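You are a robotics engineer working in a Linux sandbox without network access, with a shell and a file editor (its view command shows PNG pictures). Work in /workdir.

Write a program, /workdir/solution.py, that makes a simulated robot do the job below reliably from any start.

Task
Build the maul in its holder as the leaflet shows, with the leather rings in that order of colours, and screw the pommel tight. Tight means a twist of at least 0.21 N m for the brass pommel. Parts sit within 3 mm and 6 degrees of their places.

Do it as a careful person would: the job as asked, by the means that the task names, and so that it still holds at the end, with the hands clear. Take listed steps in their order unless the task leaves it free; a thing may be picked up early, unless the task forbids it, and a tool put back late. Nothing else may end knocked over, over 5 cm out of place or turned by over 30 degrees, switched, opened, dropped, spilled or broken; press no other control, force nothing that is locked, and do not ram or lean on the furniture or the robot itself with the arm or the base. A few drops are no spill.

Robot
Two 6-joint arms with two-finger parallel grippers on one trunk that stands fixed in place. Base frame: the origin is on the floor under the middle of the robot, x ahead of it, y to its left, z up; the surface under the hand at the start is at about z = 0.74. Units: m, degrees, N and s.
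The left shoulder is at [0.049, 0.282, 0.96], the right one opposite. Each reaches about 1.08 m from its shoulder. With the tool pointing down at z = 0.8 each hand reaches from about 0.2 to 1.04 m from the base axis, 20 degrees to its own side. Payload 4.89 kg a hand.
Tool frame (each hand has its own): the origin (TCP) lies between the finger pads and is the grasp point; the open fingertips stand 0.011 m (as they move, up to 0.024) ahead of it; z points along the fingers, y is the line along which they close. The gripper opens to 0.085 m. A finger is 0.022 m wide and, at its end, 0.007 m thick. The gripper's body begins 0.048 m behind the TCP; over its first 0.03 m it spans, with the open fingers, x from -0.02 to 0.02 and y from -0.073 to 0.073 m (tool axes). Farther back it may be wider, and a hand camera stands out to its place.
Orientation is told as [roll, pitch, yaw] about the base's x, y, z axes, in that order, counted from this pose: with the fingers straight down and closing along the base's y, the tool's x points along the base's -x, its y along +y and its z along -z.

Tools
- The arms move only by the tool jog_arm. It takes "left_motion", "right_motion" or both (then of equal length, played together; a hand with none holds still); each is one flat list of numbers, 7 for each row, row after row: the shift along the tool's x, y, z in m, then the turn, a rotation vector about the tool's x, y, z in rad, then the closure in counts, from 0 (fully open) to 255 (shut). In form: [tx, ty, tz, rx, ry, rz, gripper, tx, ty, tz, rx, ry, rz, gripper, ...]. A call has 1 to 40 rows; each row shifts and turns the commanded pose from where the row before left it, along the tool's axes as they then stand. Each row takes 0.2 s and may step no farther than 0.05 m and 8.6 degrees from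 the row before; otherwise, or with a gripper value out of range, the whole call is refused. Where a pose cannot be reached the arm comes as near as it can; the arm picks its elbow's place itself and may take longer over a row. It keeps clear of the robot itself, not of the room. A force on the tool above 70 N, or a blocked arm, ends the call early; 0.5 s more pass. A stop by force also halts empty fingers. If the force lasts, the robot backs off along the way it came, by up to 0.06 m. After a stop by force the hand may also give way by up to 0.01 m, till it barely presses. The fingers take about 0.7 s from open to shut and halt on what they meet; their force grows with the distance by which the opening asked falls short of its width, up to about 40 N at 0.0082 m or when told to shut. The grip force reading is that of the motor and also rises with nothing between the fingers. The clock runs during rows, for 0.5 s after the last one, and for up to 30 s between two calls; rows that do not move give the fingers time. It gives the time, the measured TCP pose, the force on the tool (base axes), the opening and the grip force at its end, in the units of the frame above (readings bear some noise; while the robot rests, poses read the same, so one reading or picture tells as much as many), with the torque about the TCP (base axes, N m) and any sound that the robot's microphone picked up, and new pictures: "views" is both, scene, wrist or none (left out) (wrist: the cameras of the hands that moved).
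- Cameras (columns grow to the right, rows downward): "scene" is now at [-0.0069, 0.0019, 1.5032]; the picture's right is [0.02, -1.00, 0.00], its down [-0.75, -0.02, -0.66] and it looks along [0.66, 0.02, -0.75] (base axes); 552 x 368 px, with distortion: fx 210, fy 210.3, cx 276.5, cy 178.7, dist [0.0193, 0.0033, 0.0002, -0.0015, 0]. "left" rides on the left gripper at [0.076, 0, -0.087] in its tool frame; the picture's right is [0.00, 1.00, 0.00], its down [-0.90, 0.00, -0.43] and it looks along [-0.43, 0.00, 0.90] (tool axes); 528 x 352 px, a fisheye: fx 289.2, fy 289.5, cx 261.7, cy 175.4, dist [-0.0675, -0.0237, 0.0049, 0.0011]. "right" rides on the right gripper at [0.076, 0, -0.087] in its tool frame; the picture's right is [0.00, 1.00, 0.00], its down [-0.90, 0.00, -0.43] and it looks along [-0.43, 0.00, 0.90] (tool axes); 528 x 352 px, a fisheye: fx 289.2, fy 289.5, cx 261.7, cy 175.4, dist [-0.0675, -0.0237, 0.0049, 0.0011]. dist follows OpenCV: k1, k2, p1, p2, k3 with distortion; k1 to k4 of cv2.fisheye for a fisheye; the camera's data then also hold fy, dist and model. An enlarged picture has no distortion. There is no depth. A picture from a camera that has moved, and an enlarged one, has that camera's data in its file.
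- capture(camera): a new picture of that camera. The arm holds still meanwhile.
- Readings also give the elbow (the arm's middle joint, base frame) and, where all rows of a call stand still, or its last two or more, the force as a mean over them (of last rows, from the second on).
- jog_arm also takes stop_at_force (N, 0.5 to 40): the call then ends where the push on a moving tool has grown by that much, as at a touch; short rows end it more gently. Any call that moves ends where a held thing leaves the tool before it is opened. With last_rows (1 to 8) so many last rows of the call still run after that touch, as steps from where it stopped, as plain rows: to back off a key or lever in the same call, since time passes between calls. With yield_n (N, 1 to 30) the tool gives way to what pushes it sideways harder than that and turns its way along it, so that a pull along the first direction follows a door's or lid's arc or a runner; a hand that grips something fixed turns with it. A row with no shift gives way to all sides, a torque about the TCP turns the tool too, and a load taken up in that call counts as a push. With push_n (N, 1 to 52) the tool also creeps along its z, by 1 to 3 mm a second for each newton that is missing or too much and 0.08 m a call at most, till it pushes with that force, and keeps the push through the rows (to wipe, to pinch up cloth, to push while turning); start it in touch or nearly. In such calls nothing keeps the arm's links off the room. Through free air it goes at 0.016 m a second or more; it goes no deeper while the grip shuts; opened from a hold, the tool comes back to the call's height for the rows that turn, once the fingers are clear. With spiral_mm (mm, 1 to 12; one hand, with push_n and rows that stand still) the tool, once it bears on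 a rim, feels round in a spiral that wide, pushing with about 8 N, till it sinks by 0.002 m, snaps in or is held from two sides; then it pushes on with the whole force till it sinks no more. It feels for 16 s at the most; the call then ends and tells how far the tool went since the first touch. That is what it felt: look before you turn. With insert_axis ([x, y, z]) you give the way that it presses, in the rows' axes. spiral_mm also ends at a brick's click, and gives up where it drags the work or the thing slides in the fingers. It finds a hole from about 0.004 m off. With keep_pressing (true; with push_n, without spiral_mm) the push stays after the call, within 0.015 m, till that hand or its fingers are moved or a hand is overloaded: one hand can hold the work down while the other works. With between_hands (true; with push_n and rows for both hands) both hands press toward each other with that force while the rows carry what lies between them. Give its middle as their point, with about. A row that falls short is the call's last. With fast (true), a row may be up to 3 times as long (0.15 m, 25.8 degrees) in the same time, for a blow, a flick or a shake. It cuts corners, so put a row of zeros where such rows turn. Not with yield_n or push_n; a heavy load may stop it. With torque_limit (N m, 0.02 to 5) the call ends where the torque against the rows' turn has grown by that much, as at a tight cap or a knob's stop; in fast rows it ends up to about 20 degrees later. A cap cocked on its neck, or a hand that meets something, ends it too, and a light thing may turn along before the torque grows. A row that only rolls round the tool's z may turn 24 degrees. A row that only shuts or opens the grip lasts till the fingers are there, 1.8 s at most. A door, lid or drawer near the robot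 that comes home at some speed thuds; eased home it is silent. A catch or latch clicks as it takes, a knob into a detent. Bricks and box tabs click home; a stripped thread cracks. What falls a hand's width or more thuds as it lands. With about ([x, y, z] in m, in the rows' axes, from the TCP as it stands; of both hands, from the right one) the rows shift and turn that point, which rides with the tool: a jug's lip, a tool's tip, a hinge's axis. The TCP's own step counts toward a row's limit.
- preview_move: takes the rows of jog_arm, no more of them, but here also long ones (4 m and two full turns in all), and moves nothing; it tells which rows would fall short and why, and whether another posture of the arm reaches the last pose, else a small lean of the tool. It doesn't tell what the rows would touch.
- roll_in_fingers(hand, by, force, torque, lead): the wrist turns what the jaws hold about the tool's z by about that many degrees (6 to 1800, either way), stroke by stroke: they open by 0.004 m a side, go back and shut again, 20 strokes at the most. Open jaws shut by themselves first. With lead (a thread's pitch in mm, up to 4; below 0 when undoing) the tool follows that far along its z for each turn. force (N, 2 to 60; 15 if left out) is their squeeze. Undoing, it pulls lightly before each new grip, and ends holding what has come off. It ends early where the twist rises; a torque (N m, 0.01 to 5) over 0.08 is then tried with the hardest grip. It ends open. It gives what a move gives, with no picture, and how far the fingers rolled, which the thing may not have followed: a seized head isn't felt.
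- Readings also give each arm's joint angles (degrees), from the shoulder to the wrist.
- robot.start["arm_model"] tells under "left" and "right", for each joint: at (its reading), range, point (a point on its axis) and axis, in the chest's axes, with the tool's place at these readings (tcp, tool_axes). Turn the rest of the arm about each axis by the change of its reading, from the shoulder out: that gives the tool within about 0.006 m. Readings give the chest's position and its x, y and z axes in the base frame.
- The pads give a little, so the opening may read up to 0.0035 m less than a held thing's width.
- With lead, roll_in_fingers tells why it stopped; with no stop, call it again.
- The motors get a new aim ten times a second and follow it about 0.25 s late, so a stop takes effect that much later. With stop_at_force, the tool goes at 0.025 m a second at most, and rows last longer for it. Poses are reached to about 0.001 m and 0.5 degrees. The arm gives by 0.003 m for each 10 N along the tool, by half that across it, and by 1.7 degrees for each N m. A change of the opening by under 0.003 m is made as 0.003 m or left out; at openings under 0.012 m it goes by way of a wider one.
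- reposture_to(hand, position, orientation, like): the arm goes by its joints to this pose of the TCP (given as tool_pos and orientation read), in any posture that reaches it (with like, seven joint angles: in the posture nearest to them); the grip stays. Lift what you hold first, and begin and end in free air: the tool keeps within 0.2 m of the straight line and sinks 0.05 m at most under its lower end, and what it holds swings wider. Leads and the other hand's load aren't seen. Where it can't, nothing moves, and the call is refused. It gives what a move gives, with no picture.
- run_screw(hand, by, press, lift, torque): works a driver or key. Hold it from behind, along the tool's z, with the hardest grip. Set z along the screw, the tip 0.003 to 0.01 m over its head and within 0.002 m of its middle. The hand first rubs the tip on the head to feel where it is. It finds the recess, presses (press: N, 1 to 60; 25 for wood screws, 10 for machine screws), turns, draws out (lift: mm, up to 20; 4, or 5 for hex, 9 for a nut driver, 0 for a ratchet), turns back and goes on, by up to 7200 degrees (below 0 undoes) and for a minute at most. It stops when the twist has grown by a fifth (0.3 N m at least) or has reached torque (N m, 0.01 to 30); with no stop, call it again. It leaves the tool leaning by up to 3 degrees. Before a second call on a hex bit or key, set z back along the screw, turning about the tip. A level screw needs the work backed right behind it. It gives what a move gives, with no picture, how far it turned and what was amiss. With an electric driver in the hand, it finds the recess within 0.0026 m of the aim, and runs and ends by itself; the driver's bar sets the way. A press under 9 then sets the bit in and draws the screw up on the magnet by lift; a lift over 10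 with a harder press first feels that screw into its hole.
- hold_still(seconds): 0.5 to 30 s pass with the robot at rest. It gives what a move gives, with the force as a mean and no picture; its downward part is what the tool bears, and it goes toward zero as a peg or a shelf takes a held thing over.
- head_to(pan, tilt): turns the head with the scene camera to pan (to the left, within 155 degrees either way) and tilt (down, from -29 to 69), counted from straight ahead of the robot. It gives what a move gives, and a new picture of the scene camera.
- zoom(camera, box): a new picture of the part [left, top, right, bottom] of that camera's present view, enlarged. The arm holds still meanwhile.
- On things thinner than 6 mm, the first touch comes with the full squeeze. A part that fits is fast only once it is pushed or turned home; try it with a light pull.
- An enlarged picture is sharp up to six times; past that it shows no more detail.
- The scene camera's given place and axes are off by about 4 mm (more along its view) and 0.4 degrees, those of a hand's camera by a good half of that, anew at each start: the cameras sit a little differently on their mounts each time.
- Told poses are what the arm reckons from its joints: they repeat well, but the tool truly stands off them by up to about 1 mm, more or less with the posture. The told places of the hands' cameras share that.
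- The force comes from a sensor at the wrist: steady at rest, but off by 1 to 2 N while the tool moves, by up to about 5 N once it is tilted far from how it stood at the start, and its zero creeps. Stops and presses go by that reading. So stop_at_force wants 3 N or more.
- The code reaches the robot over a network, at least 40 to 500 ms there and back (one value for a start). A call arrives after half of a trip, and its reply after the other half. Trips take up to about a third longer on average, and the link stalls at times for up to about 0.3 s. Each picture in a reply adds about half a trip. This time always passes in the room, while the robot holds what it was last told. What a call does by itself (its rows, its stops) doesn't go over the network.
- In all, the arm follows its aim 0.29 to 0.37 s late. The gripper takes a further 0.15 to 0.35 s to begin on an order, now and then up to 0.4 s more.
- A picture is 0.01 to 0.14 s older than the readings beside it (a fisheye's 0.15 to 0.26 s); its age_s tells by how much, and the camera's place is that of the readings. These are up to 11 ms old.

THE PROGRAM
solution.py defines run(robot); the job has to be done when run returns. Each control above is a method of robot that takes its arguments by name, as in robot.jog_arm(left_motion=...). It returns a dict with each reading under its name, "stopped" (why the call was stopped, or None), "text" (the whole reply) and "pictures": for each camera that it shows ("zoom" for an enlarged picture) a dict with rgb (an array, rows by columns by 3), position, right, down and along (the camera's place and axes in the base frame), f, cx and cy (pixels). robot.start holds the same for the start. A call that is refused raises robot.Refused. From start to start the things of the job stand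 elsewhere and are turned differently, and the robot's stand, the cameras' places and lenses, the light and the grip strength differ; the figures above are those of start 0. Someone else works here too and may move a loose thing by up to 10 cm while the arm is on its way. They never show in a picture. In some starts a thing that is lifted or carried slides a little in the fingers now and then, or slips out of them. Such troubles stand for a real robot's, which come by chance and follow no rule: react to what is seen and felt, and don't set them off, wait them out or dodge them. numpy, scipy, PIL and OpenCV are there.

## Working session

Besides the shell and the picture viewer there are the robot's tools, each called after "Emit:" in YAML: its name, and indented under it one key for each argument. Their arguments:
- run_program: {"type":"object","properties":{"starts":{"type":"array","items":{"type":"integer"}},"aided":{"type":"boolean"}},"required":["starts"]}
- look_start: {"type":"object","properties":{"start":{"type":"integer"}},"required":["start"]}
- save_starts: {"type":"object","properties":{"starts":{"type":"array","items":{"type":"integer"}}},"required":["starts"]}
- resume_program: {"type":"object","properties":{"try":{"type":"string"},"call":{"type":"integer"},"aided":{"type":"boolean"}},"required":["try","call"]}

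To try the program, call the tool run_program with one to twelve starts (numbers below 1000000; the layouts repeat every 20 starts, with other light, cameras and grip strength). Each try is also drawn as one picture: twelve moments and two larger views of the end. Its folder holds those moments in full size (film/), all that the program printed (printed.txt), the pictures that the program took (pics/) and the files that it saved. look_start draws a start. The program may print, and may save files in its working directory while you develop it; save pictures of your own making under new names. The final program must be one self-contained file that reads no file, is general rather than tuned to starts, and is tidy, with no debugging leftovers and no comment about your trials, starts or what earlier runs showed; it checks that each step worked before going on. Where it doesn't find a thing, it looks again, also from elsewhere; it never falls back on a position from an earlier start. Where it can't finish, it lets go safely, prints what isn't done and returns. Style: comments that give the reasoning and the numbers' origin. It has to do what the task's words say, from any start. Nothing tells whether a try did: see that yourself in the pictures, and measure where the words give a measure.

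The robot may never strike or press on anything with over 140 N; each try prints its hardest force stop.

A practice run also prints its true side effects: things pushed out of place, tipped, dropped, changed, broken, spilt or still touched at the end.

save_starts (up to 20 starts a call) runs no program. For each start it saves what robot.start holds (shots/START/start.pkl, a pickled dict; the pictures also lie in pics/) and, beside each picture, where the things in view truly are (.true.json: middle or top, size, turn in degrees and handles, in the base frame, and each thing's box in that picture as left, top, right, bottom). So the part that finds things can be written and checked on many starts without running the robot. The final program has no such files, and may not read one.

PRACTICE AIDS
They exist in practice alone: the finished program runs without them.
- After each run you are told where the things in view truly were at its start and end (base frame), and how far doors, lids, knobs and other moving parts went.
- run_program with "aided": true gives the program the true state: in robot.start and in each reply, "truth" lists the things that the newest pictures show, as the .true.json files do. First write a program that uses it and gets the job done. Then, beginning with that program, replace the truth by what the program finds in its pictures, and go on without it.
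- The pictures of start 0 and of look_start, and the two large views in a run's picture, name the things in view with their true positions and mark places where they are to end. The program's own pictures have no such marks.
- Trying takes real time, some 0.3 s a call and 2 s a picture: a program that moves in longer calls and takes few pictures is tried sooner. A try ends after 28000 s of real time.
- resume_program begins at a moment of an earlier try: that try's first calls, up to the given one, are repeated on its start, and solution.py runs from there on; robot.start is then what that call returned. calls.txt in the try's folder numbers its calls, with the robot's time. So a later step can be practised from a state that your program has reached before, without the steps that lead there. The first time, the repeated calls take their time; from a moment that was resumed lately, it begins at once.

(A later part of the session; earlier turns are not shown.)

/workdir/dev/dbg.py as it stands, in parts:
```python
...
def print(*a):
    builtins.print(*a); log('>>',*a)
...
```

Emit:
run_program:
  starts: [16,17,18,19]
  aided: true

```text
start 16: the program ran to its end; ended at 1354 s after 531 calls; force stops 0; side effects: none; picture: runs/025_start16/film.png
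truly, at the start (base frame, m): core rod middle [0.612, -0.14, 0.84], turned 40.0 degrees; maul head middle [0.581, 0.154, 0.771], turned -135.0 degrees; brass ferrule middle [0.672, 0.185, 0.746], turned 161.0 degrees; leather ring middle [0.697, -0.075, 0.745], turned -130.0 degrees; leather ring middle [0.434, -0.082, 0.745], turned 92.0 degrees; leather ring middle [0.491, 0.096, 0.745], turned 38.0 degrees; leather ring middle [0.622, 0.249, 0.745], turned 87.0 degrees; leather ring middle [0.645, -0.253, 0.745], turned 12.0 degrees; leather ring middle [0.418, 0.008, 0.745], turned -6.0 degrees; leather ring middle [0.517, -0.015, 0.745], turned -77.0 degrees; leather ring middle [0.729, 0.007, 0.745], turned -157.0 degrees; leather ring middle [0.784, 0.252, 0.745], turned 105.0 degrees; brass pommel middle [0.756, -0.152, 0.752], turned -21.0 degrees; pony jaw middle [0.558, -0.389, 0.831], turned -90.0 degrees; pony jaw middle [0.48, -0.389, 0.831], turned -90.0 degrees; silver concho middle [0.705, 0.332, 0.762], turned 90.0 degrees
truly, at the end (base frame, m): core rod middle [0.65, 0.03, 0.852], turned 28.0 degrees; maul head middle [0.65, 0.03, 0.796], turned -137.0 degrees; brass ferrule middle [0.65, 0.03, 0.833], turned -156.0 degrees; leather ring middle [0.65, 0.031, 0.844], turned 107.0 degrees; leather ring middle [0.65, 0.03, 0.91], turned 57.0 degrees; leather ring middle [0.65, 0.03, 0.855], turned 33.0 degrees; leather ring middle [0.65, 0.03, 0.899], turned 135.0 degrees; leather ring middle [0.65, 0.03, 0.888], turned -57.0 degrees; leather ring middle [0.651, 0.03, 0.877], turned -25.0 degrees; leather ring middle [0.65, 0.03, 0.866], turned 176.0 degrees; leather ring middle [0.65, 0.03, 0.921], turned -177.0 degrees; leather ring middle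 [0.65, 0.03, 0.932], turned 165.0 degrees; brass pommel middle [0.65, 0.03, 0.95], turned -67.0 degrees; pony jaw middle [0.558, -0.389, 0.831], turned -90.0 degrees; pony jaw middle [0.48, -0.389, 0.831], turned -90.0 degrees; spacer block middle [0.402, -0.395, 0.793], turned -90.0 degrees
Step 3, ferrule: test drop.
Step 4, black ring: test drop.
Step 4, black ring: the black ring is no longer where it was seen.
Step 5, brown ring: test drop.
Step 6, brown ring: test drop.
Step 7, red ring: test drop.
Step 7, red ring: the red ring is no longer where it was seen.
Step 8, blue ring: test drop.
Step 9, red ring: test drop.
Step 10, brown ring: test drop.
Step 11, brown ring: the brown ring is no longer where it was seen.
Step 11, brown ring: test drop.
Step 12, black ring: test drop.
Step 13, pommel: test drop.
The pommel took a twist of 0.40 N m.
The maul is built and its pommel is tight.

start 17: the program ran to its end; ended at 545 s after 200 calls; force stops 0; side effects: none; picture: runs/025_start17/film.png
truly, at the start (base frame, m): core rod middle [0.803, -0.051, 0.84], turned -115.0 degrees; maul head middle [0.476, -0.001, 0.771], turned -87.0 degrees; brass ferrule middle [0.675, -0.221, 0.746], turned 119.0 degrees; leather ring middle [0.701, -0.059, 0.745], turned 39.0 degrees; leather ring middle [0.827, 0.114, 0.745], turned 97.0 degrees; leather ring middle [0.688, -0.124, 0.745], turned 177.0 degrees; leather ring middle [0.514, -0.109, 0.745], turned 59.0 degrees; leather ring middle [0.599, 0.024, 0.745], turned 44.0 degrees; leather ring middle [0.564, -0.044, 0.745], turned -94.0 degrees; leather ring middle [0.672, 0.227, 0.745], turned 81.0 degrees; leather ring middle [0.74, -0.218, 0.745], turned -28.0 degrees; leather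 ring middle [0.766, 0.132, 0.745], turned -165.0 degrees; brass pommel middle [0.766, -0.121, 0.752], turned 25.0 degrees; pony jaw middle [0.608, -0.389, 0.831], turned -90.0 degrees; pony jaw middle [0.53, -0.389, 0.831], turned -90.0 degrees; silver concho middle [0.755, 0.332, 0.762], turned 90.0 degrees
truly, at the end (base frame, m): core rod middle [0.7, 0.03, 0.852], turned -90.0 degrees; maul head middle [0.701, 0.029, 0.796], turned -87.0 degrees; brass ferrule middle [0.661, 0.066, 0.764], turned 177.0 degrees; leather ring middle [0.701, -0.059, 0.745], turned 39.0 degrees; leather ring middle [0.827, 0.114, 0.745], turned 97.0 degrees; leather ring middle [0.688, -0.124, 0.745], turned 177.0 degrees; leather ring middle [0.514, -0.109, 0.745], turned 59.0 degrees; leather ring middle [0.599, 0.024, 0.745], turned 44.0 degrees; leather ring middle [0.564, -0.044, 0.745], turned -94.0 degrees; leather ring middle [0.672, 0.227, 0.745], turned 81.0 degrees; leather ring middle [0.74, -0.218, 0.745], turned -28.0 degrees; leather ring middle [0.766, 0.132, 0.745], turned -165.0 degrees; brass pommel middle [0.766, -0.121, 0.752], turned 25.0 degrees; pony jaw middle [0.53, -0.389, 0.831], turned -90.0 degrees; pony jaw middle [0.608, -0.389, 0.831], turned -90.0 degrees; spacer block middle [0.452, -0.395, 0.793], turned -90.0 degrees
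Step 3, ferrule: test drop.
Step 3, ferrule: the ferrule is no longer where it was seen.
Step 3, ferrule: the ferrule is no longer where it was seen.
Step 3, ferrule: no ferrule was found within reach.
Step 3, ferrule: no ferrule was found within reach.
Step 3, ferrule: no ferrule was found within reach.
Step 3, ferrule: no ferrule was found within reach.
Step 3, ferrule: no ferrule was found within reach.
Not finished: the ferrule could not be fitted. Still to do: ferrule, black ring, brown ring, brown ring, red ring, blue ring, red ring, brown ring, brown ring, black ring, pommel.

start 18: the program ran to its end; ended at 1164 s after 435 calls; force stops 0; side effects: maul ring3 on the floor; maul ring8 is still touched; picture: runs/025_start18/film.png
truly, at the start (base frame, m): core rod middle [0.605, 0.012, 0.84], turned 55.0 degrees; maul head middle [0.8, 0.132, 0.771], turned -77.0 degrees; brass ferrule middle [0.765, -0.195, 0.746], turned -103.0 degrees; leather ring middle [0.77, -0.08, 0.745], turned -175.0 degrees; leather ring middle [0.805, 0.05, 0.745], turned -20.0 degrees; leather ring middle [0.532, -0.134, 0.745], turned 62.0 degrees; leather ring middle [0.689, 0.152, 0.745], turned -120.0 degrees; leather ring middle [0.489, -0.244, 0.745], turned -50.0 degrees; leather ring middle [0.563, 0.205, 0.745], turned -34.0 degrees; leather ring middle [0.636, -0.184, 0.745], turned -159.0 degrees; leather ring middle [0.586, 0.086, 0.745], turned -115.0 degrees; leather ring middle [0.772, 0.237, 0.745], turned 95.0 degrees; brass pommel middle [0.683, -0.097, 0.752], turned -102.0 degrees; pony jaw middle [0.608, -0.389, 0.831], turned -90.0 degrees; pony jaw middle [0.53, -0.389, 0.831], turned -90.0 degrees; jaw rack middle [0.53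, -0.395, 0.752], turned -90.0 degrees
truly, at the end (base frame, m): core rod middle [0.7, 0.03, 0.852], turned 30.0 degrees; maul head middle [0.7, 0.03, 0.796], turned -77.0 degrees; brass ferrule middle [0.7, 0.031, 0.833], turned 149.0 degrees; leather ring middle [0.7, 0.031, 0.844], turned -175.0 degrees; leather ring middle [0.805, 0.05, 0.745], turned -20.0 degrees; leather ring middle [0.7, 0.03, 0.866], turned 85.0 degrees; leather ring middle [-2.29, 0.499, 0.005], turned 10.0 degrees; leather ring middle [0.7, 0.031, 0.888], turned 35.0 degrees; leather ring middle [0.7, 0.03, 0.877], turned -33.0 degrees; leather ring middle [0.636, -0.184, 0.745], turned -159.0 degrees; leather ring middle [0.7, 0.03, 0.855], turned -91.0 degrees; leather ring middle [0.103, 0.017, 0.145], turned 46.0 degrees; brass pommel middle [0.683, -0.097, 0.752], turned -102.0 degrees; pony jaw middle [0.53, -0.389, 0.831], turned -90.0 degrees; pony jaw middle [0.608, -0.389, 0.831], turned -90.0 degrees; spacer block middle [0.452, -0.395, 0.793], turned -90.0 degrees
Step 3, ferrule: test drop.
Step 4, black ring: test drop.
Step 4, black ring: the black ring is no longer where it was seen.
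Step 5, brown ring: test drop.
Step 6, brown ring: test drop.
Step 7, red ring: test drop.
Step 8, blue ring: test drop.
Step 9, red ring: test drop.
Step 9, red ring: no red ring was found within reach.
Step 9, red ring: no red ring was found within reach.
Step 9, red ring: no red ring was found within reach.
Step 9, red ring: no red ring was found within reach.
Step 9, red ring: no red ring was found within reach.
Step 9, red ring: no red ring was found within reach.
Step 9, red ring: no red ring was found within reach.
Not finished: the red ring could not be fitted. Still to do: red ring, brown ring, brown ring, black ring, pommel.

start 19: the program ran to its end; ended at 843 s after 379 calls; force stops 0; side effects: none; picture: runs/025_start19/film.png
truly, at the start (base frame, m): core rod middle [0.462, -0.102, 0.84], turned 123.0 degrees; maul head middle [0.676, 0.106, 0.771], turned -65.0 degrees; brass ferrule middle [0.555, -0.058, 0.746], turned -29.0 degrees; leather ring middle [0.701, -0.117, 0.745], turned -170.0 degrees; leather ring middle [0.683, 0.183, 0.745], turned -126.0 degrees; leather ring middle [0.532, 0.03, 0.745], turned 44.0 degrees; leather ring middle [0.432, -0.004, 0.745], turned -123.0 degrees; leather ring middle [0.699, -0.211, 0.745], turned 117.0 degrees; leather ring middle [0.432, 0.06, 0.745], turned -156.0 degrees; leather ring middle [0.768, -0.265, 0.745], turned -54.0 degrees; leather ring middle [0.531, -0.153, 0.745], turned -134.0 degrees; leather ring middle [0.449, 0.166, 0.745], turned 12.0 degrees; brass pommel middle [0.389, -0.1, 0.752], turned 172.0 degrees; pony jaw middle [0.558, -0.439, 0.831], turned -90.0 degrees; pony jaw middle [0.48, -0.439, 0.831], turned -90.0 degrees; spacer block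 middle [0.402, -0.445, 0.793], turned -90.0 degrees
truly, at the end (base frame, m): core rod middle [0.65, -0.02, 0.852], turned 150.0 degrees; maul head middle [0.651, -0.02, 0.796], turned -65.0 degrees; brass ferrule middle [0.65, -0.02, 0.833], turned -4.0 degrees; leather ring middle [0.651, -0.02, 0.844], turned 126.0 degrees; leather ring middle [0.663, 0.418, 0.751], turned -124.0 degrees; leather ring middle [0.65, -0.02, 0.855], turned 44.0 degrees; leather ring middle [0.651, -0.02, 0.877], turned -126.0 degrees; leather ring middle [0.651, -0.02, 0.888], turned -73.0 degrees; leather ring middle [0.651, -0.02, 0.899], turned -16.0 degrees; leather ring middle [0.651, -0.02, 0.91], turned 60.0 degrees; leather ring middle [0.65, -0.019, 0.866], turned -67.0 degrees; leather ring middle [0.544, 0.014, 0.745], turned -8.0 degrees; brass pommel middle [0.389, -0.1, 0.752], turned 172.0 degrees; pony jaw middle [0.558, -0.439, 0.831], turned -90.0 degrees; pony jaw middle [0.48, -0.439, 0.831], turned -90.0 degrees; spacer block middle [0.402, -0.445, 0.793], turned -90.0 degrees
Step 3, ferrule: test drop.
Step 4, black ring: test drop.
Step 5, brown ring: test drop.
Step 6, brown ring: test drop.
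Step 7, red ring: test drop.
Step 8, blue ring: test drop.
Step 9, red ring: test drop.
Step 10, brown ring: test drop.
Step 11, brown ring: the brown ring is no longer where it was seen.
Step 11, brown ring: the brown ring is no longer where it was seen.
Step 11, brown ring: the brown ring is no longer where it was seen.
Step 11, brown ring: the brown ring is no longer where it was seen.
Step 11, brown ring: no brown ring was found within reach.
Step 11, brown ring: no brown ring was found within reach.
Step 11, brown ring: no brown ring was found within reach.
Step 11, brown ring: no brown ring was found within reach.
Not finished: the brown ring could not be fitted. Still to do: brown ring, black ring, pommel.
```

```bash
cd /workdir; for s in 16 17 18 19; do echo == $s; grep "DROP\|TRUTH\|LOOSE\|>> Step" runs/025_start$s/log.txt | grep -v "test drop" | awk '/DROP/{p=1} p' | python3 -c "
import sys,re
for l in sys.stdin:
    l=l.strip()
    if l.startswith('TRUTH'):
        m=re.findall(r'(\w+) \[(.*?)\] \[.*?\] tilt (\S+) yaw \S+ z \[(.*?),',l); l='  T '+' '.join(f'{a}[{b}] t{c} z{d}' for a,b,c,d in m if float(c)>2 or float(d)>0.742)
        if len(l)<5: continue
    if l.startswith('LOOSE'):
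        if 'D' not in globals(): continue
        del D; l='  '+l[:100]
    if l.startswith('DROP'): D=1
    print(l[:150])
" | uniq | head -42; done
```

```text
== 16
DROP ferrule off [-32.64 -23.15]
  LOOSE [572.18   0.24] 0.96
DROP black off [-44.83 -19.98]
  T ring[0.528, 0.015, 0.751] t159 z0.738
  LOOSE [696.16 -74.93] 0.93 [530.13  15.89] 0.79
>> Step 4, black ring: the black ring is no longer where it was seen.
  T ring[0.528, 0.015, 0.751] t159 z0.738
DROP brown off [-22.09  52.28]
  T ring[0.528, 0.015, 0.751] t159 z0.738
  LOOSE [729.95   8.25] 0.95 [517.22 -13.6 ] 0.95 [641.34 151.09] 0.94 [434.42 -80.79] 0.85
DROP brown off [ -2.14 -23.62]
  LOOSE [730.43   9.12] 0.95 [517.15 -12.78] 0.94 [ 545.05 -295.34] 0.91
DROP red off [-46.88   3.51]
  LOOSE [414.54   3.5 ] 0.91 [396.13  32.5 ] 0.88
>> Step 7, red ring: the red ring is no longer where it was seen.
DROP blue off [-11.24 -32.35]
  LOOSE [603.26 -75.07] 0.92
DROP red off [-33.32  29.01]
  LOOSE [512.6 135.4] 0.89
DROP brown off [34.94 44.1 ]
  T ring[0.65, 0.031, 0.899] t180 z0.894 ring[0.528, 0.017, 0.745] t180 z0.74
  LOOSE [730.28   8.13] 0.96 [751.01  78.19] 0.93
>> Step 11, brown ring: the brown ring is no longer where it was seen.
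  T ring[0.65, 0.031, 0.899] t180 z0.894 ring[0.528, 0.017, 0.745] t180 z0.74
DROP brown off [-12.9   28.78]
  T ring[0.65, 0.031, 0.899] t180 z0.894 ring[0.528, 0.017, 0.745] t180 z0.74 ring[0.618, 0.105, 0.745] t180 z0.74
  LOOSE [617.73 105.47] 0.90
DROP black off [16.63 33.36]
  T ring[0.65, 0.031, 0.899] t180 z0.894 ring[0.65, 0.031, 0.921] t180 z0.916
  LOOSE [714.42 147.34] 0.92
DROP pommel off [ 17.31 -63.8 ]
  T ring[0.65, 0.031, 0.899] t180 z0.893 ring[0.65, 0.031, 0.921] t180 z0.915
  LOOSE [ 665.17 -227.12] 1.00
== 17
DROP ferrule off [-27.68  50.35]
  T ferrule[0.661, 0.066, 0.764] t19 z0.749
  LOOSE [677.64  67.39] 0.72
>> Step 3, ferrule: the ferrule is no longer where it was seen.
  T ferrule[0.661, 0.066, 0.764] t19 z0.749
>> Step 3, ferrule: the ferrule is no longer where it was seen.
  T ferrule[0.661, 0.066, 0.764] t19 z0.749
>> Step 3, ferrule: no ferrule was found within reach.
  T ferrule[0.661, 0.066, 0.764] t19 z0.749
>> Step 3, ferrule: no ferrule was found within reach.
  T ferrule[0.661, 0.066, 0.764] t19 z0.749
>> Step 3, ferrule: no ferrule was found within reach.
  T ferrule[0.661, 0.066, 0.764] t19 z0.749
>> Step 3, ferrule: no ferrule was found within reach.
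  T ferrule[0.661, 0.066, 0.764] t19 z0.749
>> Step 3, ferrule: no ferrule was found within reach.
== 18
DROP ferrule off [-52.51  35.14]
  LOOSE [668.76 164.72] 0.96
DROP black off [-43.85  26.8 ]
  T ring[0.648, 0.047, 0.768] t90 z0.751
  LOOSE [771.01 -78.31] 0.91
>> Step 4, black ring: the black ring is no longer where it was seen.
  T ring[0.648, 0.047, 0.768] t90 z0.751
DROP brown off [15.61 50.77]
  T ring[0.648, 0.047, 0.768] t90 z0.751
  LOOSE [ 636.06 -182.9 ] 1.00 [725.15 160.79] 0.93 [803.06  53.68] 0.90 [ 532.16 -133.89] 0.88
DROP brown off [-21.02 -37.51]
  T ring[0.648, 0.047, 0.768] t90 z0.751
  LOOSE [ 636.08 -182.94] 0.99 [802.76  53.41] 0.90 [ 599.83 -123.45] 0.90
DROP red off [-32.43  61.55]
  T ring[0.648, 0.047, 0.768] t90 z0.751
  LOOSE [561.14 206.55] 1.00 [683.1  125.89] 0.94
DROP blue off [-43.46  18.74]
  T ring[0.647, 0.135, 0.745] t180 z0.74
  LOOSE [645.75 137.22] 0.92
DROP red off [-53.61  -7.43]
  T ring[0.7, 0.031, 0.888] t180 z0.883
  LOOSE [825. 100.] 0.68
>> Step 9, red ring: no red ring was found within reach.
  T ring[0.7, 0.031, 0.888] t180 z0.883
>> Step 9, red ring: no red ring was found within reach.
  T ring[0.7, 0.031, 0.888] t180 z0.883
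>> Step 9, red ring: no red ring was found within reach.
  T ring[0.7, 0.031, 0.888] t180 z0.883
>> Step 9, red ring: no red ring was found within reach.
  T ring[0.7, 0.031, 0.888] t180 z0.883
>> Step 9, red ring: no red ring was found within reach.
  T ring[0.7, 0.031, 0.888] t180 z0.883
>> Step 9, red ring: no red ring was found within reach.
  T ring[0.7, 0.031, 0.888] t180 z0.883
>> Step 9, red ring: no red ring was found within reach.
== 19
DROP ferrule off [-12.03 -65.94]
  LOOSE [ 621.32 -122.6 ] 0.96
DROP black off [-48.77  13.81]
  T ring[0.555, 0.003, 0.745] t180 z0.74
  LOOSE [ 701.71 -117.91] 0.89 [555.87   3.34] 0.81
DROP brown off [ 8.48 51.91]
  T ring[0.664, 0.418, 0.751] t19 z0.738 ring[0.555, 0.003, 0.745] t180 z0.74
  LOOSE [ 768.31 -268.08] 0.93 [ 531.16 -153.2 ] 0.88 [531.14  31.87] 0.79 [671.73 422.83] 0.75
DROP brown off [-22.55  15.94]
  T ring[0.494, 0.023, 0.745] t180 z0.74 ring[0.664, 0.418, 0.751] t19 z0.738 ring[0.553, 0.001, 0.745] t180 z0.74
  LOOSE [ 768.34 -268.14] 0.93 [494.76  23.76] 0.83 [671.67 422.78] 0.72
DROP red off [-9.98 -3.35]
  T ring[0.664, 0.418, 0.751] t19 z0.738 ring[0.65, -0.019, 0.866] t180 z0.861 ring[0.553, 0.001, 0.745] t180 z0.74
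  LOOSE [432.52  -3.44] 0.89 [550.12 -80.29] 0.88
DROP blue off [-19.29   1.69]
  LOOSE [420.36 -79.27] 0.90
DROP red off [-65.52  -7.52]
  LOOSE [468.91 -61.78] 0.88
DROP brown off [-28.61  16.04]
  T ring[0.664, 0.418, 0.751] t19 z0.738 ring[0.544, 0.014, 0.745] t180 z0.74 ring[0.651, -0.019, 0.866] t180 z0.861 ring[0.651, -0.02, 0.888] t180 z0
  LOOSE [533.25 -19.66] 0.78 [671.58 422.88] 0.75
>> Step 11, brown ring: the brown ring is no longer where it was seen.
  T ring[0.663, 0.418, 0.751] t19 z0.738 ring[0.544, 0.014, 0.745] t180 z0.74 ring[0.65, -0.019, 0.866] t180 z0.861 ring[0.651, -0.02, 0.91] t180 z0.9
>> Step 11, brown ring: the brown ring is no longer where it was seen.
  T ring[0.663, 0.418, 0.751] t19 z0.738 ring[0.544, 0.014, 0.745] t180 z0.74 ring[0.65, -0.019, 0.866] t180 z0.861 ring[0.651, -0.02, 0.91] t180 z0.9
>> Step 11, brown ring: the brown ring is no longer where it was seen.
  T ring[0.544, 0.014, 0.745] t180 z0.74 ring[0.65, -0.019, 0.866] t180 z0.861 ring[0.663, 0.418, 0.751] t19 z0.738 ring[0.651, -0.02, 0.91] t180 z0.9
>> Step 11, brown ring: the brown ring is no longer where it was seen.
  T ring[0.544, 0.014, 0.745] t180 z0.74 ring[0.65, -0.019, 0.866] t180 z0.861 ring[0.663, 0.418, 0.751] t19 z0.738 ring[0.651, -0.02, 0.91] t180 z0.9
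>> Step 11, brown ring: no brown ring was found within reach.
  T ring[0.544, 0.014, 0.745] t180 z0.74 ring[0.65, -0.019, 0.866] t180 z0.861 ring[0.663, 0.418, 0.751] t19 z0.738 ring[0.651, -0.02, 0.91] t180 z0.9
>> Step 11, brown ring: no brown ring was found within reach.
  T ring[0.544, 0.014, 0.745] t180 z0.74 ring[0.65, -0.019, 0.866] t180 z0.861 ring[0.663, 0.418, 0.751] t19 z0.738 ring[0.651, -0.02, 0.91] t180 z0.9
>> Step 11, brown ring: no brown ring was found within reach.
  T ring[0.544, 0.014, 0.745] t180 z0.74 ring[0.65, -0.019, 0.866] t180 z0.861 ring[0.663, 0.418, 0.751] t19 z0.738 ring[0.651, -0.02, 0.91] t180 z0.9
>> Step 11, brown ring: no brown ring was found within reach.
```

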